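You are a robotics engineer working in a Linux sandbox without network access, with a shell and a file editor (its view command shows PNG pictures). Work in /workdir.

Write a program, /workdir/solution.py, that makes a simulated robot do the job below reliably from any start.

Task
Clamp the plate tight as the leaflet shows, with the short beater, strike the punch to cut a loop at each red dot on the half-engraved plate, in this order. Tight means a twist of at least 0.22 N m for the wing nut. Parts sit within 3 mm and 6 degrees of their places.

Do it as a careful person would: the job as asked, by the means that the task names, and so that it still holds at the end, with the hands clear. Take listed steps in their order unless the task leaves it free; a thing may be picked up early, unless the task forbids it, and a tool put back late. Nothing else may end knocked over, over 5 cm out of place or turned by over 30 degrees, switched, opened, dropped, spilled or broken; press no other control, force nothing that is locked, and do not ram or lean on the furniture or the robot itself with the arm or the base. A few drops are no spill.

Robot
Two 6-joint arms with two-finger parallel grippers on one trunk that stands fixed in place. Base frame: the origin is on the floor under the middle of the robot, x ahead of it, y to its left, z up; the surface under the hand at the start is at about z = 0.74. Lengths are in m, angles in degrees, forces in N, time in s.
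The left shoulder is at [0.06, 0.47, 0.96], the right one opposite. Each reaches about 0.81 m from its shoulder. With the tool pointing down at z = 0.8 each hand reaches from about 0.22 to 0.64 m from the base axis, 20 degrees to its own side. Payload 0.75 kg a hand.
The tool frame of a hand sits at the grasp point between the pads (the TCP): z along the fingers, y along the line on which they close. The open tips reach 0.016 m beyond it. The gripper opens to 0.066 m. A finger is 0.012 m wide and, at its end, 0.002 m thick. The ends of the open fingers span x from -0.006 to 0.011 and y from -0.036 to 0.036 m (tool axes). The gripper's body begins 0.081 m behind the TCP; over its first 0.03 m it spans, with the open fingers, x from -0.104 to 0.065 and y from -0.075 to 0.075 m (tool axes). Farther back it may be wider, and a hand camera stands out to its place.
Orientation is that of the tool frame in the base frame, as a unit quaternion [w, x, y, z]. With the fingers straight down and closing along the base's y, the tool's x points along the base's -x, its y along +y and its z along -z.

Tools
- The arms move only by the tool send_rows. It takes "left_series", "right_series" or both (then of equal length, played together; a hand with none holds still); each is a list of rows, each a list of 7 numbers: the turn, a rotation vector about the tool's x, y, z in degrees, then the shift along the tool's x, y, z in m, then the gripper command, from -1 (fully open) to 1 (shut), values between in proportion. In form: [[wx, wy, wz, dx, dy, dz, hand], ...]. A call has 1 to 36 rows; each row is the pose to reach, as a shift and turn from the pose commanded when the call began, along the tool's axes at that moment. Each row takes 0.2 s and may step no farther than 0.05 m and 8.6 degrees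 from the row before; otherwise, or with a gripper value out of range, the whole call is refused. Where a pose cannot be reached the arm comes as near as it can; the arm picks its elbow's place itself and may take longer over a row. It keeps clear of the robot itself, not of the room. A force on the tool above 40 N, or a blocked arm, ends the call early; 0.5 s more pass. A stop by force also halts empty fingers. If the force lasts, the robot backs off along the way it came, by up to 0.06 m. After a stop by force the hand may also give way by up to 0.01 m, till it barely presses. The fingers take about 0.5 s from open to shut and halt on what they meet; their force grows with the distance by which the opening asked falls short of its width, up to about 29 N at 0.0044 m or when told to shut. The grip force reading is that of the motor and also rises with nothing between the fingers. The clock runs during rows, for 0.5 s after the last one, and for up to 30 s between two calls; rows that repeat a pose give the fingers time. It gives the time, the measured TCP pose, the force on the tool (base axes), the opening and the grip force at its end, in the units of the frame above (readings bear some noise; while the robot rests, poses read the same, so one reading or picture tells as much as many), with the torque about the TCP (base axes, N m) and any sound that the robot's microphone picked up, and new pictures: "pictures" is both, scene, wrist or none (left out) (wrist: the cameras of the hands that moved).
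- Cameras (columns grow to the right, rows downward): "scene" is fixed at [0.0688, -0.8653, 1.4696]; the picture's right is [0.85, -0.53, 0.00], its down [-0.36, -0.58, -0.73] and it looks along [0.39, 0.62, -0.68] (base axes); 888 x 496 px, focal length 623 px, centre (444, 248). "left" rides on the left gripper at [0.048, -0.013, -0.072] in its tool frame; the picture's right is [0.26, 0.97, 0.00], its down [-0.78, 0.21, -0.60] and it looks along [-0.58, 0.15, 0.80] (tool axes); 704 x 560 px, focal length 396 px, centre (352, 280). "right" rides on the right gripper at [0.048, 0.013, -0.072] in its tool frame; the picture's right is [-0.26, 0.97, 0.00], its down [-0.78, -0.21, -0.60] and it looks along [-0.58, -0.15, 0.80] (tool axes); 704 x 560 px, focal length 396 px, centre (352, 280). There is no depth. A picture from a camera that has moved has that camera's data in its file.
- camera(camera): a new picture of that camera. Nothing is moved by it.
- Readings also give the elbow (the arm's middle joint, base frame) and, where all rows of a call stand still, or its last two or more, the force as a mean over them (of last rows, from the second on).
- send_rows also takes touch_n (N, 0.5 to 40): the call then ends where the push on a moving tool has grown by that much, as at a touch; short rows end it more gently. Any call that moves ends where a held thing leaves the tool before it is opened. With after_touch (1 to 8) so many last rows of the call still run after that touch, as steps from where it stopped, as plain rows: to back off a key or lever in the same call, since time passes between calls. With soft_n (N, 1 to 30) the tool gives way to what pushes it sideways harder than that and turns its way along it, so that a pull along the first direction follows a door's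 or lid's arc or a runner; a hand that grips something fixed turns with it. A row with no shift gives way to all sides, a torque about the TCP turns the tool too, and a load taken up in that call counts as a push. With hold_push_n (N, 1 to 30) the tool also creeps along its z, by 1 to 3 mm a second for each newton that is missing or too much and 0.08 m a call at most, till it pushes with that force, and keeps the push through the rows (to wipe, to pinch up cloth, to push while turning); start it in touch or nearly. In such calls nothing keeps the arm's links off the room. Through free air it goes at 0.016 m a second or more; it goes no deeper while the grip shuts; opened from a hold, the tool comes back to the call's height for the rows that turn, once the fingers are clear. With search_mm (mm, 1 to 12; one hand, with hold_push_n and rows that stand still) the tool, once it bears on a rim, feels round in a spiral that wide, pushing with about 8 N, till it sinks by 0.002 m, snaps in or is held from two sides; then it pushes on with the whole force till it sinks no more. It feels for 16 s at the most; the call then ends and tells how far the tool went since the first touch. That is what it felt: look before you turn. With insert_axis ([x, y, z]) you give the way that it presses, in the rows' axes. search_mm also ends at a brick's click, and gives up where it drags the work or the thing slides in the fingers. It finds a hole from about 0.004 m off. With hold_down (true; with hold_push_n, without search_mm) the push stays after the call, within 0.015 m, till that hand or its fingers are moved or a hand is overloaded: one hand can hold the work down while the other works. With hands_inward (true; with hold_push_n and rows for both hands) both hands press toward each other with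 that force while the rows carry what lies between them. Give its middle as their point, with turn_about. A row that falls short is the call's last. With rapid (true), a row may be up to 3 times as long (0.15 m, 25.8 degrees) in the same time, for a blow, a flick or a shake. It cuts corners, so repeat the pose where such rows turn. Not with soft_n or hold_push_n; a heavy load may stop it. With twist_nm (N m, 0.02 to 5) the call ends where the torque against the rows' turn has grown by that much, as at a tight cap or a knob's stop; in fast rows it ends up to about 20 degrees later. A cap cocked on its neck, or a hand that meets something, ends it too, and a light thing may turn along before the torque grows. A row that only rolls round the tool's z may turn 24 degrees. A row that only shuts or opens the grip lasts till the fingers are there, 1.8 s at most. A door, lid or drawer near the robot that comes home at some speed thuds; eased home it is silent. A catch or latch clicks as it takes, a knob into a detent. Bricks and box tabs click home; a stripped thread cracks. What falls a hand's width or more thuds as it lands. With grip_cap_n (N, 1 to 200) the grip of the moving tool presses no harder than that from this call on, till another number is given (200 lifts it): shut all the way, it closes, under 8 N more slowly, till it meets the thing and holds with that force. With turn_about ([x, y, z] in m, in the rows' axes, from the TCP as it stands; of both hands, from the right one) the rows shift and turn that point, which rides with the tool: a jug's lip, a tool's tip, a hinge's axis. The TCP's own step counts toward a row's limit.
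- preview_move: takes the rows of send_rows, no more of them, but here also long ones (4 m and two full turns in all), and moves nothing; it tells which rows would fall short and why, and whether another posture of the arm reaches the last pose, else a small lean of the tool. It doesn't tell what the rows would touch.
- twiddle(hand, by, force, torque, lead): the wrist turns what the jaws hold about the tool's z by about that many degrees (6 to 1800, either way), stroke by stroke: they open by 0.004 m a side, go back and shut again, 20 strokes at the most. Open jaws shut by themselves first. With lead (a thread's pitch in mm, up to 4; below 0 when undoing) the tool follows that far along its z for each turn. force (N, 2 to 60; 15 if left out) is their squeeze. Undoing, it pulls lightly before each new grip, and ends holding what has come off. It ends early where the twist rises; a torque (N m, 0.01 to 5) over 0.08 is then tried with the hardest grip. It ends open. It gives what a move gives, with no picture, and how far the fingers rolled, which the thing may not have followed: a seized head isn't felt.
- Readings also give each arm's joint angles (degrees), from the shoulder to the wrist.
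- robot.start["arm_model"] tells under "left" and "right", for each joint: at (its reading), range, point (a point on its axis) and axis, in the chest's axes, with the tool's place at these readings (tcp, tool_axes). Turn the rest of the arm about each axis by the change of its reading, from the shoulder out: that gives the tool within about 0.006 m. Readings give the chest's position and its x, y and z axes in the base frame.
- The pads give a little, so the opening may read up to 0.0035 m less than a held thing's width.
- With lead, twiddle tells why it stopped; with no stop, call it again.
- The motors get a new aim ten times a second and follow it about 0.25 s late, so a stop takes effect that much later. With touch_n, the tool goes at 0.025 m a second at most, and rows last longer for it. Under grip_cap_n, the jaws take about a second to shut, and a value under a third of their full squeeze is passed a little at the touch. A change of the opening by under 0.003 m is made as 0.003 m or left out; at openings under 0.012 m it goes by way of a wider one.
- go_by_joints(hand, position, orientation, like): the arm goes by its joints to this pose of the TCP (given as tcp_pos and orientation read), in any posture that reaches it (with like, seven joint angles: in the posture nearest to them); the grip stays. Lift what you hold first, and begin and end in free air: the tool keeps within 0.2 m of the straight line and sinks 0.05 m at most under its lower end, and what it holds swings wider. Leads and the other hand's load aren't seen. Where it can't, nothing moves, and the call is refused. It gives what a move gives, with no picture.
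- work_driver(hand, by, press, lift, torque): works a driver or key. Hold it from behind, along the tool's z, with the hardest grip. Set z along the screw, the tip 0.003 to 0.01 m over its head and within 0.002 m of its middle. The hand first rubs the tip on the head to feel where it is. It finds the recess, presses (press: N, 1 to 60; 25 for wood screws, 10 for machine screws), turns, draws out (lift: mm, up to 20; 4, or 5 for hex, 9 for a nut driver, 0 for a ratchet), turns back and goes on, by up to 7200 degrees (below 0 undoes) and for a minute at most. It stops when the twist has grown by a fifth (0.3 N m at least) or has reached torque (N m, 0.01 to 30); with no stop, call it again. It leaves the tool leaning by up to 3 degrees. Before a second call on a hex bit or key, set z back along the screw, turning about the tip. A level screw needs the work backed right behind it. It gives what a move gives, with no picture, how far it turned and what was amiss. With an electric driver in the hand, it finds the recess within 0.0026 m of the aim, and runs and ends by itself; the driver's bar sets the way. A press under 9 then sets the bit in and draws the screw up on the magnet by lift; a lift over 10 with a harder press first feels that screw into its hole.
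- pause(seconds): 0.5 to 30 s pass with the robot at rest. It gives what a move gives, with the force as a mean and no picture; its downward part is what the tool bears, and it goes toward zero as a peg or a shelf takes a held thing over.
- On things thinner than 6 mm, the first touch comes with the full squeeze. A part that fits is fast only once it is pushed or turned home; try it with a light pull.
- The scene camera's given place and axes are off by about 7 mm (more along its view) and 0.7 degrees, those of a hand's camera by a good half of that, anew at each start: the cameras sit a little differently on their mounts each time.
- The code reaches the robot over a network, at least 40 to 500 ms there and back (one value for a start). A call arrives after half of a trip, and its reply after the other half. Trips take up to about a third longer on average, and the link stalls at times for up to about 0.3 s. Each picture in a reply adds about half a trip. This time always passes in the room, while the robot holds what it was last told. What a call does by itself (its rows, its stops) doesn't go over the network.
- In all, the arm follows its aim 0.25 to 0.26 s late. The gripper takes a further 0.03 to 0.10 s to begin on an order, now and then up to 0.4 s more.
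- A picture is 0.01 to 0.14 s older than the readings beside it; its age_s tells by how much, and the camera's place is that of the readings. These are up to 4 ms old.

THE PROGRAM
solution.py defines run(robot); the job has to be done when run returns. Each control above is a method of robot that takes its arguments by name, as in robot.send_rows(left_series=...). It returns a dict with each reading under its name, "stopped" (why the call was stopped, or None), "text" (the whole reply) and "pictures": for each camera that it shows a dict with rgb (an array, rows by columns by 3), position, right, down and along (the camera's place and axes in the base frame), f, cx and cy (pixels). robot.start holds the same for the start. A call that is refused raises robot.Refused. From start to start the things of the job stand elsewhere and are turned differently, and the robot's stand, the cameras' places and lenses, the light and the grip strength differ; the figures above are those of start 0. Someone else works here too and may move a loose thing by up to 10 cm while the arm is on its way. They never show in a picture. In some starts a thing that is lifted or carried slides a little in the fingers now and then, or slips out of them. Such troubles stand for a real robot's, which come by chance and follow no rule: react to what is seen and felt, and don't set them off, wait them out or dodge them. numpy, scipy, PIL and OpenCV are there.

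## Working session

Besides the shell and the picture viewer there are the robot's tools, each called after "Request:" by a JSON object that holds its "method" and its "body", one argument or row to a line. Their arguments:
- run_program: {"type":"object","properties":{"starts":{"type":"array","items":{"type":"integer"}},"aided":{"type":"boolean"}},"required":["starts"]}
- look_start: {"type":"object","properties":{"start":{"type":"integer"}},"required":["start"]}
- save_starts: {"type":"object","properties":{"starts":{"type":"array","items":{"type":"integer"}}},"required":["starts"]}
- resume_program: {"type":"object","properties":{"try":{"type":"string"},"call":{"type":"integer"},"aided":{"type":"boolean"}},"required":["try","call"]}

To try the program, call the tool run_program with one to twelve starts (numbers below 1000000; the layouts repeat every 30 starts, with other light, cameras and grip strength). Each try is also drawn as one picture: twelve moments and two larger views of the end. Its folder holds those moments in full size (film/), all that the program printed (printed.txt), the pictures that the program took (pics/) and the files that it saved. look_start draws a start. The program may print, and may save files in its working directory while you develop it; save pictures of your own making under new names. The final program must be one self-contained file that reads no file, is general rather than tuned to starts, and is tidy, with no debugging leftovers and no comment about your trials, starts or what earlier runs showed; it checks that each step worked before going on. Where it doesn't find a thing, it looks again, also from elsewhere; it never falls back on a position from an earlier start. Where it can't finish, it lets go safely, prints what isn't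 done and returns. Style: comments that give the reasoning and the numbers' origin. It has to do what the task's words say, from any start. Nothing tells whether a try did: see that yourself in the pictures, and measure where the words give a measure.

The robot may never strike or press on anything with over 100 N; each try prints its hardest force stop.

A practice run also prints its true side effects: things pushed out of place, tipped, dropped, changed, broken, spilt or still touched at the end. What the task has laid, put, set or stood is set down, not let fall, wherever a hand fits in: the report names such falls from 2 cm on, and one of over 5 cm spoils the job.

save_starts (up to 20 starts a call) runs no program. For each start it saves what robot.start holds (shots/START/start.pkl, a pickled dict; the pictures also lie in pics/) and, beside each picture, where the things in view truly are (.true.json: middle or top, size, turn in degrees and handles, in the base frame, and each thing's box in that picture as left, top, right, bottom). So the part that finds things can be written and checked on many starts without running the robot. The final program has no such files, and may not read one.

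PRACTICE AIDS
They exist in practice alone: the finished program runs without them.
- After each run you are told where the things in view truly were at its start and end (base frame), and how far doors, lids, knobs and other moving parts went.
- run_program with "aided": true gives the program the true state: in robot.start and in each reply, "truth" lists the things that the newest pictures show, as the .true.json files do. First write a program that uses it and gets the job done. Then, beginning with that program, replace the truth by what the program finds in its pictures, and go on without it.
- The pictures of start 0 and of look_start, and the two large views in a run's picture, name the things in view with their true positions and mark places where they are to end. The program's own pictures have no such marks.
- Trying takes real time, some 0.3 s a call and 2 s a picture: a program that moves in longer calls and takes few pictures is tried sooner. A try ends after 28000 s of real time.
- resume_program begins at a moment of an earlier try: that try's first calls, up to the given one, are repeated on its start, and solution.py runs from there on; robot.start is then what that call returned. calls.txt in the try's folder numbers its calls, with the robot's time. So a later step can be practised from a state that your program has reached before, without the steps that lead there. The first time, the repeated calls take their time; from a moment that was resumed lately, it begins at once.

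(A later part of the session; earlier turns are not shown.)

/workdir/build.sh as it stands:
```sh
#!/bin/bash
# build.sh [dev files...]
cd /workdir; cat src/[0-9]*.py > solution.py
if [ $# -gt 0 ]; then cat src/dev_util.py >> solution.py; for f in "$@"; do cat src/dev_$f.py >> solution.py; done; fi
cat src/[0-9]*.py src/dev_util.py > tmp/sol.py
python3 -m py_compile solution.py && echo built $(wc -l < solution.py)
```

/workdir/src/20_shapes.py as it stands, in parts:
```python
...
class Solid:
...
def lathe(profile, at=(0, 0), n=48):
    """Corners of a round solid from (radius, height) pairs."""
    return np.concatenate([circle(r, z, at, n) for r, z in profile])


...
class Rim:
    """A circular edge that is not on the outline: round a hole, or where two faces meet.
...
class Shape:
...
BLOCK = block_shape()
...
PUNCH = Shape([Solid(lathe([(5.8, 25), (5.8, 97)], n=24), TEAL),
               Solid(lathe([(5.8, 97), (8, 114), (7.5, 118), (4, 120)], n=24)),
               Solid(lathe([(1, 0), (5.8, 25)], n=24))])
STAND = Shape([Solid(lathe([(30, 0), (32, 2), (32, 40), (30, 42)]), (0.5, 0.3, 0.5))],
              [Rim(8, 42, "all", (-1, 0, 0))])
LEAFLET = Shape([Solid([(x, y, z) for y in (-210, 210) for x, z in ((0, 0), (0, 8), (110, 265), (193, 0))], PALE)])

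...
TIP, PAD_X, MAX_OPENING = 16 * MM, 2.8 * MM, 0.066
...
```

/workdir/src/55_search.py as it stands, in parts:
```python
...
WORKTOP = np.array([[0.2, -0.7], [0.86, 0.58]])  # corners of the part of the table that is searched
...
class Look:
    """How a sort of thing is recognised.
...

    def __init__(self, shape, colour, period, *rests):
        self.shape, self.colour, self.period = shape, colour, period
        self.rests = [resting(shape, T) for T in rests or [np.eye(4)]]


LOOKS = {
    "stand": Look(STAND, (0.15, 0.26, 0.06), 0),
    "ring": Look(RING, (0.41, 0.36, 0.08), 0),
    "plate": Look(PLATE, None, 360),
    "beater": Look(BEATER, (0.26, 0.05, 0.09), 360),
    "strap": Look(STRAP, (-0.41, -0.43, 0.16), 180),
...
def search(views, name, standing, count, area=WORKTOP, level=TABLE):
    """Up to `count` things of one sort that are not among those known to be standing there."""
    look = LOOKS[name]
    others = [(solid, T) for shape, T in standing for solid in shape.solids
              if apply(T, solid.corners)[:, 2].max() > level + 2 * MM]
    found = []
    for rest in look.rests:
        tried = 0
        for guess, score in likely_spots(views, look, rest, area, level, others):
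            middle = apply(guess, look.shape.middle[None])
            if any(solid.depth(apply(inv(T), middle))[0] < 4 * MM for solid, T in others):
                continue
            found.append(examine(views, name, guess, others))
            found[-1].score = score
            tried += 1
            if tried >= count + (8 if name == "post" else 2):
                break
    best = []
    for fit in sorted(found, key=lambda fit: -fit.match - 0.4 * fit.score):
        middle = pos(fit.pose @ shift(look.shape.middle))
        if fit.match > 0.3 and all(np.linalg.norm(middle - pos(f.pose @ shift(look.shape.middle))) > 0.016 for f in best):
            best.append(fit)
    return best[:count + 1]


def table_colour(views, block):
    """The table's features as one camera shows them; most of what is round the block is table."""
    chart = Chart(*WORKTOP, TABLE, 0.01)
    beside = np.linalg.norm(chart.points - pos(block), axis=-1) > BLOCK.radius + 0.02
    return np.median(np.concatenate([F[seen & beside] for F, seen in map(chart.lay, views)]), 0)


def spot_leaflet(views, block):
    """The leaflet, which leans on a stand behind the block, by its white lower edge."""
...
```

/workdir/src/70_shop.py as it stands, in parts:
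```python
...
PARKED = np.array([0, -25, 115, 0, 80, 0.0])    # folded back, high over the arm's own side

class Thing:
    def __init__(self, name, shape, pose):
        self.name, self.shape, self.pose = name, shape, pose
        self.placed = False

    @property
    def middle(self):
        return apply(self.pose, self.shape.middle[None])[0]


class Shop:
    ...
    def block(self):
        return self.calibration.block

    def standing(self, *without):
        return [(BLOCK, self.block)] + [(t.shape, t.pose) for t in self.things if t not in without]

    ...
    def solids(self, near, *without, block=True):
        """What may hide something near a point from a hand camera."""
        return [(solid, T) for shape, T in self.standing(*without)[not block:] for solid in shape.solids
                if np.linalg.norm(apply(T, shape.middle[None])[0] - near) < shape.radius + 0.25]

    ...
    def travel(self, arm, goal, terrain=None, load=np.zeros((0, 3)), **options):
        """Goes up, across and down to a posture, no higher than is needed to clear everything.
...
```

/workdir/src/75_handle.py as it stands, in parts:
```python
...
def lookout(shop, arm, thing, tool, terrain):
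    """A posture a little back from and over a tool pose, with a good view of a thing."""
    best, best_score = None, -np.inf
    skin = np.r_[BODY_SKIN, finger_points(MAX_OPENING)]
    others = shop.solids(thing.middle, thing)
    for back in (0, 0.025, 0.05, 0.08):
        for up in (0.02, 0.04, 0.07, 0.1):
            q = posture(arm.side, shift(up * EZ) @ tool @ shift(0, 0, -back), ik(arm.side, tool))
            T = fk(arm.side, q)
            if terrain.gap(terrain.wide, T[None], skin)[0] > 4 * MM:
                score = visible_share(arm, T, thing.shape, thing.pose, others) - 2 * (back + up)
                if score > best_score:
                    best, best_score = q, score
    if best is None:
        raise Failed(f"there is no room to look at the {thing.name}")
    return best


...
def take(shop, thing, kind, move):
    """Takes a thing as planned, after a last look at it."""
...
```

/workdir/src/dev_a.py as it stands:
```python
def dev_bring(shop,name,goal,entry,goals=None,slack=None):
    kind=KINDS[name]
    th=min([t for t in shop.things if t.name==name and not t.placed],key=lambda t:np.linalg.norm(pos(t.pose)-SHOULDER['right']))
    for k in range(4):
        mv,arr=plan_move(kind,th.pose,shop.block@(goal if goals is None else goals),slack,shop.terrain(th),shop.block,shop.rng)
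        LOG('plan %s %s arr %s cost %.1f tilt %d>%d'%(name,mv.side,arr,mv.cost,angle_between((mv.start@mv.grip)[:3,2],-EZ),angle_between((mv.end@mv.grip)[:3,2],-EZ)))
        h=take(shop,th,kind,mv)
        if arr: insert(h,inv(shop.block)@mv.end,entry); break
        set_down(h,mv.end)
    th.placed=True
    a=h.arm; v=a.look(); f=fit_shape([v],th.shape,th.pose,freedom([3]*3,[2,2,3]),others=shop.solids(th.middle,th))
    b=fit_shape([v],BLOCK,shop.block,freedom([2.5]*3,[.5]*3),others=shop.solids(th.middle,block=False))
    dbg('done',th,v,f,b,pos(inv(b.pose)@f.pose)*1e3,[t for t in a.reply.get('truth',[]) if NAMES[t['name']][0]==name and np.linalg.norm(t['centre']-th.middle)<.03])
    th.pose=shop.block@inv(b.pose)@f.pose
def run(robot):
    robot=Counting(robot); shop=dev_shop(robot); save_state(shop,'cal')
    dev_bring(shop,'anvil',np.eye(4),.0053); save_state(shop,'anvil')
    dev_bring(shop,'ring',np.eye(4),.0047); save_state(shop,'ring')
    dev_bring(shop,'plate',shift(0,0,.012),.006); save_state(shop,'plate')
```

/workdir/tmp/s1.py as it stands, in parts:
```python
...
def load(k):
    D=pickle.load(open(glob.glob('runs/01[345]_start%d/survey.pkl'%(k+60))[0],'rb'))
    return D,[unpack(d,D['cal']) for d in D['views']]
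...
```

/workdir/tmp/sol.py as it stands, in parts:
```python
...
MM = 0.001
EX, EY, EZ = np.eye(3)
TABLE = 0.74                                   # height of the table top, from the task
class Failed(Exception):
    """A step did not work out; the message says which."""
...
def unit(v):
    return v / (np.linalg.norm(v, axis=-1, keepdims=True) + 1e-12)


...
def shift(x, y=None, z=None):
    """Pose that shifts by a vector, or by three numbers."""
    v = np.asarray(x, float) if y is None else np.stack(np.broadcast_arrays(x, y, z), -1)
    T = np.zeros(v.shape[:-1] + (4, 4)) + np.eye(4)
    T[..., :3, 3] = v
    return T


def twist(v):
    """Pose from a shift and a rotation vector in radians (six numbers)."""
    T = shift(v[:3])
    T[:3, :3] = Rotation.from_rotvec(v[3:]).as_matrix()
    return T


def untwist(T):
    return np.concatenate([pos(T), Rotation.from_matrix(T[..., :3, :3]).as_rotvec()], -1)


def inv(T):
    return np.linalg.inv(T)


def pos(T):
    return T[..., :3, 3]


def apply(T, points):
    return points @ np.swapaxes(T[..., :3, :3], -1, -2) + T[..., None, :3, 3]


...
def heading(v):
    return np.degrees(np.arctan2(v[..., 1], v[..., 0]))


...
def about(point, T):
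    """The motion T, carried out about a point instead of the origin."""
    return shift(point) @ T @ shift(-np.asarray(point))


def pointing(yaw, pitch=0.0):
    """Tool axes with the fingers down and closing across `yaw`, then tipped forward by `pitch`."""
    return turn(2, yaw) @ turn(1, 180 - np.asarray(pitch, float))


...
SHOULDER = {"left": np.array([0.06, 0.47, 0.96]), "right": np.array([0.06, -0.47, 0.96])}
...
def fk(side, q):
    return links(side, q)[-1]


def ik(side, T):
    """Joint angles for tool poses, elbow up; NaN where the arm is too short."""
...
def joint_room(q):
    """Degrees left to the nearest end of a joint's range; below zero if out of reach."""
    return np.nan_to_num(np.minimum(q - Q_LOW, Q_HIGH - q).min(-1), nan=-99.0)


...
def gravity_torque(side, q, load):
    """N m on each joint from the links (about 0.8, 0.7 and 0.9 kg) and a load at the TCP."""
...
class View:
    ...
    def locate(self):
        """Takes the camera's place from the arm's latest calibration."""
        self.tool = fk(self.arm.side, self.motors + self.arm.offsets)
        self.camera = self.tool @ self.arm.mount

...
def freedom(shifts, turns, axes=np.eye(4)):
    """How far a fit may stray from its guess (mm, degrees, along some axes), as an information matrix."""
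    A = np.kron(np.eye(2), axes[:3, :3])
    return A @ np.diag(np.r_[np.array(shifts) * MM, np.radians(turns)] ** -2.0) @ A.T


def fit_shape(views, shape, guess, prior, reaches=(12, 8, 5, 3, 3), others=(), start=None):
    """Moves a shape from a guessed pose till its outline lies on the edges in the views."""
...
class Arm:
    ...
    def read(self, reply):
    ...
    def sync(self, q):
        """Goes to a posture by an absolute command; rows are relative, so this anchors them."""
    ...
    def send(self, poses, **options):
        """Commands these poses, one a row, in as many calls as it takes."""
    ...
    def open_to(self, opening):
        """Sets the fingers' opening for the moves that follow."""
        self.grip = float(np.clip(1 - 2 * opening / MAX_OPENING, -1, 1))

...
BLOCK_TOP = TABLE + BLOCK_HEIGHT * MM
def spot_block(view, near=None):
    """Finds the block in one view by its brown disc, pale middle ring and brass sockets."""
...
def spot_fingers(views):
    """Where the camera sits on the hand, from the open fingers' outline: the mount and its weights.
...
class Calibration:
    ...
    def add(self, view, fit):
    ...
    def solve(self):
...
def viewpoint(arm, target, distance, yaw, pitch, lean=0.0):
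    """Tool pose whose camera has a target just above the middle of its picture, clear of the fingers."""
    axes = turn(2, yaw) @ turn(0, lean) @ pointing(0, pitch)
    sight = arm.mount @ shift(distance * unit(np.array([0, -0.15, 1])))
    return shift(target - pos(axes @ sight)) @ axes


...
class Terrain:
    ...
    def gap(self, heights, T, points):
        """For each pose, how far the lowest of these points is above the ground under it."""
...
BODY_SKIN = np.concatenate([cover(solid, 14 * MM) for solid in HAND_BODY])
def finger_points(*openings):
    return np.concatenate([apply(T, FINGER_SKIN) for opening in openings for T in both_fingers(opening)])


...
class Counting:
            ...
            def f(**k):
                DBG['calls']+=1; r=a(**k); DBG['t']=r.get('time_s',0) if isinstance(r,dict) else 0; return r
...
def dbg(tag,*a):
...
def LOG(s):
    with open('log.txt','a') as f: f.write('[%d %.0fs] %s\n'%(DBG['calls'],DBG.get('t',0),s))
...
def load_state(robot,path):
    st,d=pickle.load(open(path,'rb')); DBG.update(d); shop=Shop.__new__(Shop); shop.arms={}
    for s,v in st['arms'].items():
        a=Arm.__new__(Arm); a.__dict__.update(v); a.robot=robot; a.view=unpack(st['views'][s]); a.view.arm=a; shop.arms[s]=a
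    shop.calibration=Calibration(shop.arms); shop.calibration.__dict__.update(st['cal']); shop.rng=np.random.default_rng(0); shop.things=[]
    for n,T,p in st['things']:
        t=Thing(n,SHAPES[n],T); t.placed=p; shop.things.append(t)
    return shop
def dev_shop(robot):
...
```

View /workdir/tmp/a.png

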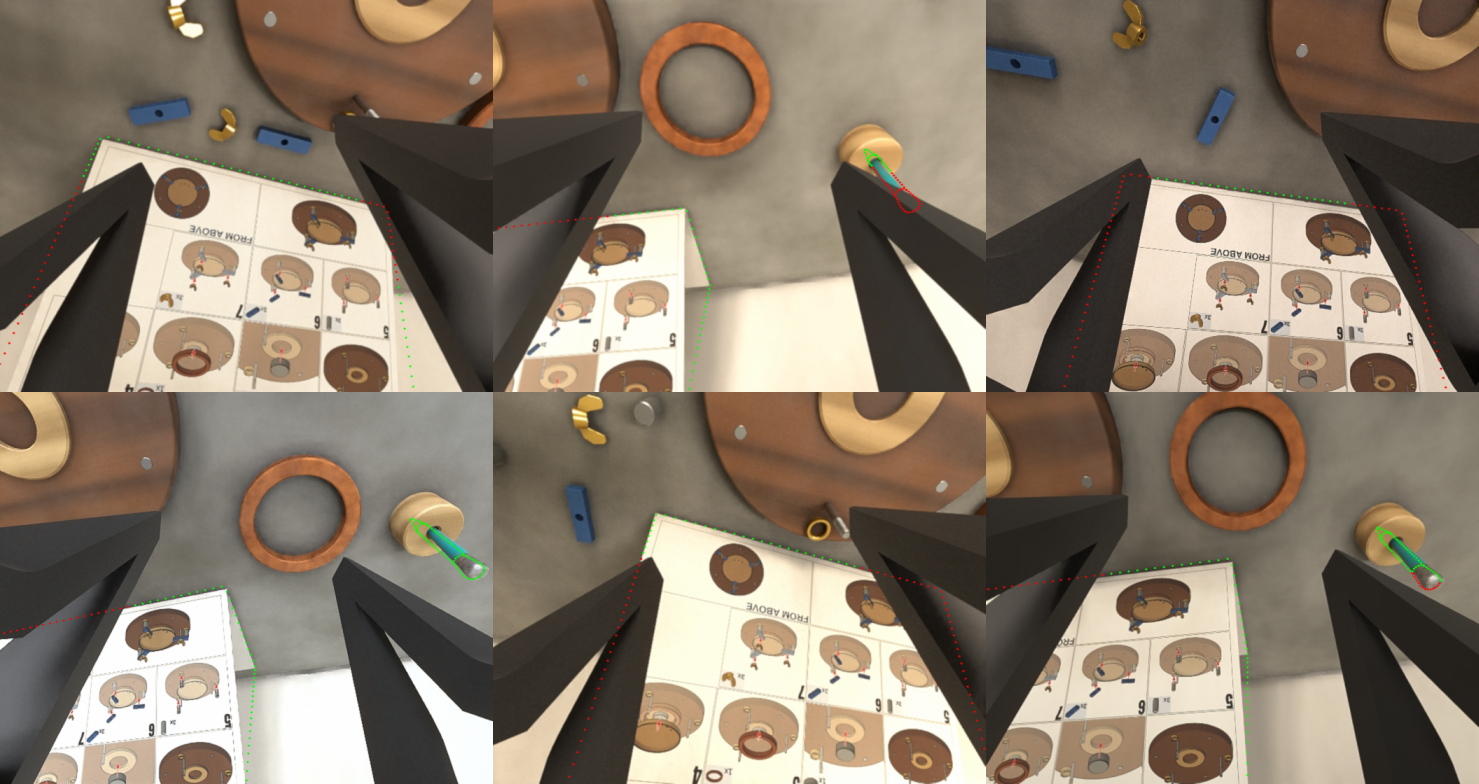

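```bash
cd /workdir; cat >> src/70_shop.py <<'E'

    # -- looking about --

    def peek(self, arm, target, distance, swing=0.0, pitch=-15, lean=0.0):
        """A view of a point from some distance, with the hand swung round by so many degrees."""
        outward = unit((target - SHOULDER[arm.side]) * [1, 1, 0])
        T = viewpoint(arm, target, distance, heading(outward) + swing, pitch, lean)
        terrain = self.terrain()
        skin = np.r_[BODY_SKIN, finger_points(MAX_OPENING)[::5]]
        # What is too far for a view from above is looked at more and more from the side.
        for tip in range(0, 70, 3):
            tipped = about(target, twist(np.r_[0, 0, 0, np.radians(tip) * np.cross(outward, EZ)])) @ T
            if joint_room(ik(arm.side, tipped)) > 3 and terrain.gap(terrain.wide, tipped[None], skin)[0] > 0.03:
                self.travel(arm, ik(arm.side, tipped), terrain)
                return [arm.look()]
        return []

    def calibrate(self, arm):
        """Looks at the block from postures that differ in every joint, till five views agree."""
        views, sighted, side = [], 0, np.sign(-SHOULDER[arm.side][1])
        for k, (swing, pitch, lean, distance) in enumerate(2 * CALIBRATION_VIEWS):
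            known = self.block is not None
            target = pos(self.block) if known else np.array([0.47, 0, BLOCK_TOP])
            for view in self.peek(arm, target, distance + 0.01 * k, side * (swing + 4 * k), pitch, side * lean):
                views.append(view)
                fit = spot_block(view, target if known else None)
                if fit:
                    self.calibration.add(view, fit)
                    sighted += 1
            if sighted >= 5 or (sighted == 4 and k >= 4):
                break
        if sighted < 3:
            raise Failed(f"the {arm.side} camera does not find the block")
        mount = spot_fingers(views)
        if mount:
            self.calibration.mounts[arm.side] = mount
            self.calibration.solve()
        return views

    def sweep(self, arm, swing=0.0):
        """Views that cover an arm's half of the table; shut fingers hide less of them."""
        arm.open_to(0)
        side = np.sign(SHOULDER[arm.side][1])
        return [view for x, y in SWEEP for view in
                self.peek(arm, np.array([x, side * y, TABLE]), 0.34, swing) if y < abs(WORKTOP[int(side > 0), 1]) - 0.1]

    def nearest_arm(self, point):
        return self.arms["left" if point[1] > 0 else "right"]

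    def find(self, name, count, views, near=None, without=()):
        """Poses of things not yet known. Doubtful ones get a closer look, missing ones a wider search."""
        for attempt in range(6):
            close = near is not None and attempt < 3
            area = np.clip([near[:2] - 0.16, near[:2] + 0.16], *WORKTOP) if close else WORKTOP
            fits = search(views, name, self.standing(*without), count, area)
            doubtful = [fit for fit in fits if fit.match < 0.6]
            dbg("find", name, attempt, [round(f.match, 2) for f in fits])
            if len(fits) == count and not doubtful:
                return [fit.pose for fit in fits]
            swing = (70, -70, 0)[attempt % 3]
            for fit in doubtful:
                views += self.peek(self.nearest_arm(pos(fit.pose)), pos(fit.pose), 0.2, swing, 0)
            if close:
                views += self.peek(self.nearest_arm(near), near, 0.33, swing)
            elif len(fits) < count or attempt % 2:
                for arm in self.arms.values():
                    views += self.sweep(arm, swing)
        raise Failed(f"a {name} was not found")

    def survey(self):
        """Calibrates both arms and finds everything on the table."""
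        for arm in self.arms.values():
            arm.sync(PARKED)
        views = []
        for arm in reversed(self.arms.values()):
            own = self.calibrate(arm)
            own += self.sweep(arm)
            arm.table_colour = table_colour(own, self.block)
            views += own
        for view in views:
            view.locate()
        leaflet = spot_leaflet(views, self.block)
        if leaflet is not None:
            self.things.append(Thing("leaflet", LEAFLET, leaflet))
        for name, look in LOOKS.items():
            self.things += [Thing(name, look.shape, T) for T in self.find(name, look.count, views)]
            if name == "stand":
                self.things.append(Thing("punch", PUNCH, self.things[-1].pose @ shift(0, 0, PUNCH_IN_STAND)))

    def find_again(self, thing):
        """Looks for a thing that was moved or has slipped away, first round where it was."""
        near, arm = thing.middle, self.nearest_arm(thing.middle)
        self.things.remove(thing)
        arm.open_to(0)
        thing.pose = self.find(thing.name, 1, self.peek(arm, near, 0.33), near)[0]
        self.things.append(thing)
E
python3 - <<'E'
s=open('/workdir/src/70_shop.py').read()
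s=s.replace('''

class Thing:''','''# Swing of the hand from the way it reaches, pitch, lean and distance of the views of the block.
CALIBRATION_VIEWS = [(-20, -5, 0, 0.4), (-58, 5, 10, 0.29), (68, -10, -20, 0.25), (-12, 15, -10, 0.21),
                     (-95, -15, 15, 0.23)]
# Middles of the views of the table (y towards the arm's own side); they overlap by half.
SWEEP = [(0.66, 0.14), (0.68, 0.33), (0.62, 0.52), (0.42, 0.54), (0.42, 0.38), (0.4, 0.2)]


class Thing:''',1)
s=s.replace('''        return [(BLOCK, self.block)] + [(t.shape, t.pose) for t in self.things if t not in without]''','''        block = [] if self.block is None else [(BLOCK, self.block)]
        return block + [(t.shape, t.pose) for t in self.things if t not in without]''')
s=s.replace('''        return [view for x, y in SWEEP for view in
                self.peek(arm, np.array([x, side * y, TABLE]), 0.34, swing) if y < abs(WORKTOP[int(side > 0), 1]) - 0.1]''','''        return [view for x, y in SWEEP if side * y < WORKTOP[1, 1] - 0.1
                for view in self.peek(arm, np.array([x, side * y, TABLE]), 0.34, swing)]''')
s=s.replace("def find(self, name, count, views, near=None, without=()):","def find(self, name, count, views, near=None):").replace("self.standing(*without), count, area","self.standing(), count, area")
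open('/workdir/src/70_shop.py','w').write(s)
s=open('/workdir/src/55_search.py').read()
s=s.replace("return best[:count + 1]","return best[:count]")
s=s.replace("def __init__(self, shape, colour, period, *rests):\n        self.shape, self.colour, self.period = shape, colour, period","def __init__(self, count, shape, colour, period, *rests):\n        self.count, self.shape, self.colour, self.period = count, shape, colour, period")
for n in ('STAND','RING','PLATE','BEATER','ANVIL'): s=s.replace('Look(%s,'%n,'Look(1, %s,'%n)
for n in ('STRAP','NUT','POST'): s=s.replace('Look(%s,'%n,'Look(3, %s,'%n)
open('/workdir/src/55_search.py','w').write(s)
s=open('/workdir/src/20_shapes.py').read()
s=s.replace("LEAFLET = ","PUNCH_IN_STAND = 6 * MM                         # the floor of the stand's hole\nLEAFLET = ")
s=s.replace('''STAND = Shape([Solid(lathe([(30, 0), (32, 2), (32, 40), (30, 42)]), (0.5, 0.3, 0.5))],
              [Rim(8, 42, "all", (-1, 0, 0))])''','''STAND = Shape([Solid(lathe([(30, 0), (32, 2), (32, 40), (30, 42)]), (0, 0.6, 0.8))])''')
open('/workdir/src/20_shapes.py','w').write(s)
s=open('/workdir/src/75_handle.py').read()
s=s.replace('''            if terrain.gap(terrain.wide, T[None], skin)[0] > 4 * MM:''','''            # The hand stays above the thing's top, in case it has been moved under it.
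            if terrain.gap(terrain.wide, T[None], skin)[0] > 4 * MM and apply(T, skin)[:, 2].min() > top + 3 * MM:''')
s=s.replace('''    others = shop.solids(thing.middle, thing)
    for back''','''    others, top = shop.solids(thing.middle, thing), apply(thing.pose, thing.shape.corners)[:, 2].max()
    for back''')
open('/workdir/src/75_handle.py','w').write(s)
s=open('/workdir/src/dev_a.py').read()
s=s.replace("        h=take(shop,th,kind,mv)\n","        try: h=take(shop,th,kind,mv)\n        except Lost as e: LOG(str(e)); shop.find_again(th); continue\n")
s=s.replace("shop=dev_shop(robot);","shop=Shop(robot); shop.survey();")
open('/workdir/src/dev_a.py','w').write(s)
E
./build.sh a
```

```text
built 1718
```

Request:
{"method": "run_program", "body": {
  "starts": [0],
  "aided": true
}}

```text
start 0: the program ran to its end; ended at 234 s after 103 calls; force stops 0; side effects: none; picture: runs/017_start0/film.png
truly, at the start (base frame, m): round anvil middle [0.483, 0.41, 0.749], turned 123.0 degrees; leather ring middle [0.564, 0.164, 0.749], turned -102.0 degrees; half-engraved plate middle [0.346, 0.258, 0.754], turned 12.0 degrees; heel post middle [0.38, -0.269, 0.76], turned 9.0 degrees; clamp strap middle [0.64, -0.111, 0.746], turned -93.0 degrees; heel post middle [0.537, -0.372, 0.76], turned -109.0 degrees; clamp strap middle [0.428, -0.374, 0.746], turned -41.0 degrees; heel post middle [0.569, -0.452, 0.76], turned 179.0 degrees; clamp strap middle [0.637, -0.264, 0.746], turned 113.0 degrees; wing nut middle [0.639, -0.187, 0.747], turned -19.0 degrees; wing nut middle [0.269, -0.146, 0.747], turned 73.0 degrees; wing nut middle [0.535, -0.246, 0.747], turned -152.0 degrees; short beater middle [0.464, -0.569, 0.762], turned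 -176.0 degrees
truly, at the end (base frame, m): leather ring middle [0.455, -0.059, 0.779], turned -124.0 degrees; half-engraved plate middle [0.454, -0.059, 0.796], turned -89.0 degrees; heel post middle [0.38, -0.269, 0.76], turned 9.0 degrees; clamp strap middle [0.64, -0.111, 0.746], turned -93.0 degrees; heel post middle [0.537, -0.372, 0.76], turned -109.0 degrees; clamp strap middle [0.428, -0.374, 0.746], turned -41.0 degrees; heel post middle [0.569, -0.452, 0.76], turned 179.0 degrees; clamp strap middle [0.637, -0.264, 0.746], turned 113.0 degrees; wing nut middle [0.639, -0.187, 0.747], turned -19.0 degrees; wing nut middle [0.269, -0.146, 0.747], turned 73.0 degrees; wing nut middle [0.535, -0.246, 0.747], turned -152.0 degrees; short beater middle [0.464, -0.569, 0.762], turned -176.0 degrees; leaflet middle [0.801, -0.128, 0.873], turned -94.0 degrees
```

```bash
cd /workdir; cat $(ls -d runs/0* | tail -1)/log.txt
```

```text
[43 99s] find stand 0 [np.float64(0.91)]
[43 99s] find ring 0 [np.float64(0.97)]
[43 99s] find plate 0 [np.float64(0.9)]
[43 99s] find beater 0 [np.float64(0.77)]
[43 99s] find strap 0 [np.float64(0.99), np.float64(0.79), np.float64(0.76)]
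[43 99s] find nut 0 [np.float64(0.92), np.float64(0.84), np.float64(0.8)]
[43 99s] find anvil 0 [np.float64(0.84)]
[43 99s] find post 0 [np.float64(0.73), np.float64(0.69), np.float64(0.61)]
[43 99s] STATE cal at call 43
[43 99s] plan anvil left arr True cost 0.5 tilt 29>30
[45 131s] take anvil m0.88/209 [-1.9  1.4  1.3] #1
[47 134s] at [-0.1  -0.39 -0.11] [ 0.86 -0.48  0.27] [ 0.04  0.08 -0.11 -0.35  0.33  0.4 ]
[48 135s] width 0.0488
[51 143s] align anvil m0.90/188 m0.93/163 [ 4.06  1.03 -7.48] 2.367 #2
[53 146s] align anvil m0.89/189 m0.89/169 [-0.05  1.96 -3.97] 0.3869 #3
[55 148s] align anvil m0.79/189 m0.80/111 [ 1.05 -1.57  2.08] 0.1999 #4
[57 150s] align anvil m0.86/188 m0.89/168 [-2.04  2.13 -3.97] 0.1989 #5
[59 154s] entry short 1.176 [ 1.1 -1.4  1.3]
[60 155s] seat short 3.068 [-2.3  2.9  4.8]
[63 160s] done anvil m0.83/132 m0.80/150 [-0.09  0.29 -0.  ] [{'name': 'round anvil', 'centre': [0.455, -0.059, 0.779], 'size': [0.05, 0.05, 0.018], 'yaw': 18.0, 'tilt': 0, 'foot_top_z': [0.77, 0.788]}] #6
[63 160s] STATE anvil at call 63
[63 160s] plan ring left arr True cost 0.6 tilt 10>10
[65 167s] take ring m1.00/142 [-1.2  0.2 -0.1] #7
[67 171s] at [ 0.37  0.32 -0.21] [-2.02  0.08 -2.22] [ 0.18 -0.22 -0.01 -0.21 -0.23  0.1 ]
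[68 173s] width 0.0152
[71 179s] align ring m0.79/39 m0.53/156 [  3.84  -4.66 -16.71] 2.35 #8
[73 182s] align ring m0.85/39 m0.53/104 [-1.68  2.13 -4.57] 0.7418 #9
[75 184s] align ring m0.92/37 m0.53/106 [-0.85 -0.26 -1.41] 1.117 #10
[77 187s] align ring m0.76/38 m0.53/108 [ 0.89  0.99 -0.24] 0.1995 #11
[79 190s] entry short 1.797 [ 1.9 -1.  10. ]
[80 191s] seat short 4.48 [ 1.2 -2.9 13.1]
[83 196s] done ring m1.00/51 m0.61/151 [0.08 0.57 1.57] [{'name': 'leather ring', 'centre': [0.455, -0.059, 0.779], 'size': [0.144, 0.144, 0.018], 'yaw': -124.0, 'tilt': 0, 'foot_top_z': [0.77, 0.788]}] #12
[83 196s] STATE ring at call 83
[83 196s] plan plate left arr True cost 0.1 tilt 11>12
[85 202s] take plate m0.79/290 [-0.2  0.1  0.5] #13
[87 206s] at [ 0.26  0.23 -0.02] [ 0.21  0.75 -0.95] [-0.1  -0.24  0.17  0.07 -0.25 -0.22]
[88 207s] width 0.0036
[91 217s] align plate m0.60/57 m0.87/39 [  0.7   -1.72 -16.53] 0.8404 #14
[93 220s] align plate m0.64/61 m0.92/53 [-0.48 -0.43  3.16] 0.59 #15
[95 222s] align plate m0.67/61 m0.94/49 [ 0.75  1.37 -1.49] 0.4426 #16
[97 225s] align plate m0.66/61 m0.89/56 [-2.75  0.97 -1.54] 0.4761 #17
[99 228s] entry short -0.8669 [ 2.2 -1.9  2.1]
[100 229s] seat short 2.051 [-2.3  4.8  3.1]
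[103 234s] done plate m0.79/134 m1.00/34 [-1.15  1.06 12.88] [{'name': 'half-engraved plate', 'centre': [0.454, -0.059, 0.796], 'size': [0.171, 0.171, 0.028], 'yaw': -89.0, 'tilt': 0, 'foot_top_z': [0.782, 0.81]}] #18
[103 234s] STATE plate at call 103
```

```bash
cd /workdir; cat > src/dev_f.py <<'E'
def run(robot):
    robot=Counting(robot); shop=load_state(robot,'/workdir/runs/017_start0/state_cal.pkl'); out=[]
    for side,tgt,pitch in (('right',(.42,-.14,.87),-5),('right',(.55,-.05,.87),35)):
        a=shop.arms[side]; tgt=np.array(tgt); a.open_to(.066)
        q0=ik(side,shift(tgt)@pointing(heading(tgt-SHOULDER[side])+10,pitch)); shop.travel(a,q0)
        c0=a.command_q.copy(); size=np.array([.1,.25,.2,.15,.15,.1]); R=[]
        seq=list(range(1,7))+list(range(5,-7,-1))+list(range(-5,4))+[-3,3,-4,4,0]
        for s in seq:
            c=c0+size*s*np.array([1,1,-1,1,1,1]); a.send([fk(side,c)]*2); m1=a.motors.copy(); a.command_q=c
            v=a.look(); f=fit_shape([v],BLOCK,shop.block,freedom([5]*3,[1]*3))
            R.append((c,m1,a.motors.copy(),inv(f.pose)@v.camera,f.match))
        a.aim=a.q; out.append(dict(side=side,R=R,offsets=a.offsets,mount=a.mount,block=shop.block))
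    pickle.dump(out,open('fr.pkl','wb'))
E
./build.sh f
```

```text
built 1711
```

Request:
{"method": "resume_program", "body": {
  "try": "runs/017_start0",
  "call": 43
}}

```text
start 0: the program ran to its end; ended at 257 s after 131 calls; force stops 0; side effects: none; picture: runs/018_start0/film.png
truly, at the start (base frame, m): round anvil middle [0.483, 0.41, 0.749], turned 123.0 degrees; leather ring middle [0.564, 0.164, 0.749], turned -102.0 degrees; half-engraved plate middle [0.346, 0.258, 0.754], turned 12.0 degrees; heel post middle [0.38, -0.269, 0.76], turned 9.0 degrees; clamp strap middle [0.64, -0.111, 0.746], turned -93.0 degrees; heel post middle [0.537, -0.372, 0.76], turned -109.0 degrees; clamp strap middle [0.428, -0.374, 0.746], turned -41.0 degrees; heel post middle [0.569, -0.452, 0.76], turned 179.0 degrees; clamp strap middle [0.637, -0.264, 0.746], turned 113.0 degrees; wing nut middle [0.639, -0.187, 0.747], turned -19.0 degrees; wing nut middle [0.269, -0.146, 0.747], turned 73.0 degrees; wing nut middle [0.535, -0.246, 0.747], turned -152.0 degrees; short beater middle [0.464, -0.569, 0.762], turned -176.0 degrees
truly, at the end (base frame, m): round anvil middle [0.483, 0.41, 0.749], turned 123.0 degrees; leather ring middle [0.564, 0.164, 0.749], turned -102.0 degrees; half-engraved plate middle [0.346, 0.258, 0.754], turned 12.0 degrees; heel post middle [0.38, -0.269, 0.76], turned 9.0 degrees; clamp strap middle [0.64, -0.111, 0.746], turned -93.0 degrees; heel post middle [0.537, -0.372, 0.76], turned -109.0 degrees; clamp strap middle [0.428, -0.374, 0.746], turned -41.0 degrees; heel post middle [0.569, -0.452, 0.76], turned 179.0 degrees; clamp strap middle [0.637, -0.264, 0.746], turned 113.0 degrees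; wing nut middle [0.639, -0.187, 0.747], turned -19.0 degrees; wing nut middle [0.269, -0.146, 0.747], turned 73.0 degrees; wing nut middle [0.535, -0.246, 0.747], turned -152.0 degrees; short beater middle [0.464, -0.569, 0.762], turned -176.0 degrees; leaflet middle [0.801, -0.128, 0.873], turned -94.0 degrees; teal punch middle [0.669, 0.343, 0.806], turned -96.0 degrees; punch stand middle [0.67, 0.346, 0.761], turned -96.0 degrees
```

```bash
cd /workdir/tmp; cat > f1.py <<'E'
from sol import *
O=pickle.load(open('runs/018_start0/fr.pkl','rb'))
for o in O:
    R=o['R']; c0=R[0][0]; print(c0, gravity_torque(o['side'],c0,0))
    for c,m1,m2,cam,ma in R:
        T=o['block']@cam; F=fk(o['side'],m2+o['offsets'])@o['mount']
        e=np.r_[(pos(T)-pos(F))*1e3,np.degrees(untwist(T@inv(F))[3:])]
        print('%5.1f'%((c[0]-c0[0])*10+1),' '.join('%5.2f'%x for x in m2-c),'| creep %.2f |'%abs(m2-m1).max(),' '.join('%5.1f'%x for x in e[:3]),' '.join('%5.2f'%x for x in e[3:]))
E
python3 f1.py
```

```text
[ 43.63  35.59  73.02  -2.06  73.17 -10.12] [ 0.    8.4   3.61  0.02 -0.02 -0.  ]
  1.0 -0.10  0.12  0.69 -0.01  0.03  0.13 | creep 0.05 |  -0.8  -0.9  -0.7  0.08 -0.00  0.05
  2.0 -0.16  0.46  0.32 -0.18  0.18  0.05 | creep 0.05 |  -0.7  -1.0  -0.5  0.09  0.08  0.04
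  3.0 -0.04  0.27  0.46 -0.32  0.01  0.16 | creep 0.01 |  -0.8  -1.0  -0.4  0.08  0.09  0.07
  4.0 -0.04  0.27  0.63 -0.39 -0.18  0.15 | creep 0.04 |  -0.7  -1.1  -0.5  0.06  0.04  0.10
  5.0 -0.09  0.38  0.49 -0.02  0.13  0.04 | creep 0.07 |  -0.7  -1.1  -0.5  0.04  0.04  0.07
  6.0 -0.04  0.34  0.57 -0.20 -0.01 -0.03 | creep 0.02 |  -0.7  -1.0  -0.5  0.06  0.08  0.06
  5.0  0.06  0.65  0.28 -0.05  0.17  0.07 | creep 0.08 |  -0.7  -1.0  -0.5  0.09  0.07  0.06
  4.0  0.15  0.93  0.02 -0.03  0.35  0.13 | creep 0.01 |  -0.7  -1.0  -0.5  0.09  0.05  0.03
  3.0  0.23  1.18 -0.07  0.07  0.10  0.24 | creep 0.05 |  -0.7  -1.0  -0.5  0.09  0.07  0.03
  2.0  0.15  1.44 -0.23  0.23  0.28  0.24 | creep 0.04 |  -0.7  -0.9  -0.5  0.07  0.02  0.09
  1.0  0.04  1.68 -0.37  0.36  0.45  0.20 | creep 0.01 |  -0.8  -0.8  -0.4  0.11  0.03  0.12
 -0.0  0.16  1.91 -0.01  0.02  0.23  0.26 | creep 0.03 |  -0.6  -0.9  -0.5  0.09  0.02  0.17
 -1.0  0.15  2.10 -0.15  0.18  0.30  0.31 | creep 0.03 |  -0.8  -0.8  -0.5  0.02  0.07  0.17
 -2.0  0.18  2.30  0.40  0.11 -0.29  0.32 | creep 0.05 |  -0.7  -0.9  -0.6  0.04  0.06  0.09
 -3.0  0.20  2.47  0.22  0.21 -0.17  0.44 | creep 0.06 |  -0.7  -1.1  -0.7  0.03  0.12  0.04
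 -4.0  0.19  2.65  0.06  0.12  0.05  0.14 | creep 0.05 |  -0.6  -0.9  -0.5  0.05  0.06  0.12
 -5.0  0.04  2.58  0.15  0.16 -0.07 -0.08 | creep 0.32 |  -0.9  -0.8  -0.7 -0.00  0.10  0.04
 -6.0  0.06  2.73  0.01  0.32  0.12  0.04 | creep 0.06 |  -0.7  -0.7  -0.7 -0.00  0.08  0.10
 -5.0 -0.05  2.40  0.27  0.17 -0.05 -0.06 | creep 0.07 |  -0.6  -0.9  -0.8  0.02  0.08  0.10
 -4.0 -0.12  2.16  0.45  0.02 -0.24 -0.15 | creep 0.02 |  -0.7  -1.1  -0.4  0.06  0.06  0.07
 -3.0 -0.11  1.83  0.37 -0.14 -0.07 -0.27 | creep 0.03 |  -0.8  -0.9  -0.5  0.04  0.10  0.03
 -2.0 -0.08  1.56  0.52 -0.30 -0.20 -0.20 | creep 0.03 |  -0.7  -0.9  -0.5  0.09  0.09  0.06
 -1.0 -0.13  1.27  0.27 -0.10  0.21  0.05 | creep 0.04 |  -0.7  -1.1  -0.8  0.06  0.10  0.08
 -0.0 -0.09  1.03  0.46 -0.25  0.06  0.13 | creep 0.02 |  -0.6  -1.0  -0.7  0.07  0.07  0.07
  1.0 -0.18  0.82  0.58 -0.11 -0.11  0.06 | creep 0.01 |  -0.8  -1.1  -0.6  0.07  0.07  0.11
  2.0 -0.18  0.61  0.23 -0.07  0.18 -0.08 | creep 0.04 |  -0.9  -0.9  -0.4  0.04  0.03  0.06
  3.0 -0.06  0.41  0.41 -0.21  0.06  0.03 | creep 0.01 |  -0.9  -0.9  -0.4  0.11  0.01  0.06
 -3.0  0.17  1.86 -0.35  0.14  0.62  0.03 | creep 0.02 |  -0.7  -0.9  -0.7  0.09  0.05  0.09
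  3.0 -0.25  0.39  0.78 -0.02 -0.18 -0.14 | creep 0.03 |  -0.7  -1.1  -0.6  0.03  0.03  0.11
 -4.0  0.15  2.12 -0.18  0.04  0.22  0.17 | creep 0.05 |  -0.8  -0.8  -0.6  0.05  0.07  0.07
  4.0 -0.10  0.55  0.49 -0.08 -0.03  0.12 | creep 0.15 |  -0.8  -1.1  -0.4  0.09  0.07  0.08
 -0.0  0.21  1.50 -0.00  0.01  0.21  0.18 | creep 0.03 |  -0.7  -0.8  -0.7  0.07  0.05  0.12
[ 38.89  43.73  66.23  11.02  33.93 -20.21] [ 0.    9.4   4.02 -0.07  0.41 -0.  ]
  1.0  0.08  0.54  0.20 -0.47  0.08  0.24 | creep 0.11 |  -0.6  -1.2  -1.3 -0.09 -0.31 -0.03
  2.0 -0.02  0.39  0.40 -0.63 -0.06  0.16 | creep 0.03 |  -0.7  -1.1  -1.4 -0.10 -0.27 -0.02
  3.0 -0.09  0.56  0.30 -0.31  0.47  0.04 | creep 0.10 |  -0.5  -1.1  -1.1 -0.14 -0.21 -0.05
  4.0 -0.06  0.35  0.48 -0.45  0.20  0.03 | creep 0.07 |  -0.4  -1.2  -1.2 -0.14 -0.23  0.03
  5.0 -0.06  0.39  0.60 -0.52  0.07 -0.08 | creep 0.07 |  -0.6  -1.4  -1.5 -0.07 -0.30  0.04
  6.0 -0.15  0.50  0.58  0.04  0.10 -0.25 | creep 0.05 |  -0.8  -1.3  -1.5 -0.03 -0.30 -0.00
  5.0 -0.03  0.80  0.28 -0.11  0.40 -0.04 | creep 0.04 |  -0.8  -1.3  -1.2 -0.06 -0.24 -0.01
  4.0  0.05  1.07  0.09  0.13  0.46 -0.08 | creep 0.03 |  -0.7  -1.3  -1.3 -0.09 -0.27  0.01
  3.0  0.13  1.33 -0.04 -0.11  0.46 -0.07 | creep 0.08 |  -0.8  -1.2  -1.2 -0.03 -0.26 -0.02
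  2.0  0.02  1.56 -0.19  0.11  0.64 -0.13 | creep 0.01 |  -0.6  -1.1  -1.2 -0.13 -0.26 -0.02
  1.0  0.02  1.83  0.26  0.22  0.17 -0.38 | creep 0.03 |  -0.9  -1.0  -1.2 -0.16 -0.28 -0.03
 -0.0  0.06  2.03  0.13  0.35  0.26 -0.37 | creep 0.04 |  -0.7  -1.3  -1.1 -0.14 -0.24 -0.02
 -1.0  0.09  2.23  0.12  0.31  0.11 -0.16 | creep 0.02 |  -0.7  -1.4  -1.4 -0.13 -0.27  0.01
 -2.0  0.05  2.39  0.03  0.27  0.46 -0.45 | creep 0.03 |  -0.6  -1.5  -1.7 -0.05 -0.29  0.07
 -3.0  0.11  2.59 -0.15  0.47  0.60 -0.38 | creep 0.02 |  -0.7  -1.6  -1.6 -0.09 -0.33  0.05
 -4.0  0.13  2.79 -0.15  0.05  0.60  0.02 | creep 0.06 |  -0.7  -1.4  -1.5 -0.06 -0.28  0.02
 -5.0  0.17  2.83  0.18  0.13  0.36 -0.03 | creep 0.11 |  -0.8  -1.5  -1.3 -0.14 -0.21  0.06
 -6.0  0.09  2.92  0.02  0.25  0.58 -0.19 | creep 0.04 |  -0.6  -1.5  -1.5 -0.06 -0.28 -0.00
 -5.0 -0.01  2.61  0.21 -0.02  0.39 -0.29 | creep 0.05 |  -0.9  -1.6  -1.5 -0.06 -0.25 -0.00
 -4.0 -0.11  2.30  0.44 -0.18  0.17 -0.29 | creep 0.03 |  -0.8  -1.6  -1.6 -0.04 -0.32  0.07
 -3.0 -0.14  1.99  0.61 -0.22  0.18 -0.26 | creep 0.04 |  -0.5  -1.5  -1.4 -0.11 -0.30  0.08
 -2.0 -0.09  1.68  0.75 -0.26  0.06 -0.16 | creep 0.08 |  -0.6  -1.3  -1.6 -0.13 -0.30  0.08
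 -1.0 -0.00  1.46  0.43 -0.41  0.26 -0.09 | creep 0.33 |  -0.8  -1.6  -1.4 -0.09 -0.26  0.07
 -0.0 -0.08  1.20  0.55 -0.47  0.20  0.24 | creep 0.02 |  -0.5  -1.4  -1.3  0.00 -0.29 -0.01
  1.0 -0.04  0.95  0.68 -0.62 -0.04  0.35 | creep 0.02 |  -0.8  -1.3  -1.4 -0.10 -0.24  0.04
  2.0 -0.10  0.74  0.64 -0.45 -0.04  0.25 | creep 0.08 |  -0.6  -1.3  -1.2 -0.12 -0.32 -0.01
  3.0 -0.06  0.54  0.49 -0.59  0.17  0.34 | creep 0.07 |  -0.7  -1.2  -1.2 -0.15 -0.20 -0.02
 -3.0  0.19  2.03 -0.21  0.05  0.49  0.32 | creep 0.04 |  -0.8  -1.5  -1.4 -0.09 -0.31  0.04
  3.0 -0.12  0.70  0.30 -0.17  0.19 -0.15 | creep 0.40 |  -0.6  -1.1  -1.3 -0.12 -0.24 -0.04
 -4.0  0.27  2.46 -0.40 -0.05  0.54  0.32 | creep 0.02 |  -0.8  -1.4  -1.5 -0.12 -0.31  0.04
  4.0 -0.18  0.76  0.20 -0.15  0.04 -0.45 | creep 0.03 |  -0.6  -1.2  -1.2 -0.09 -0.26 -0.00
 -0.0  0.19  1.75 -0.31  0.22  0.43 -0.19 | creep 0.08 |  -0.9  -1.1  -1.5 -0.13 -0.29 -0.00
```

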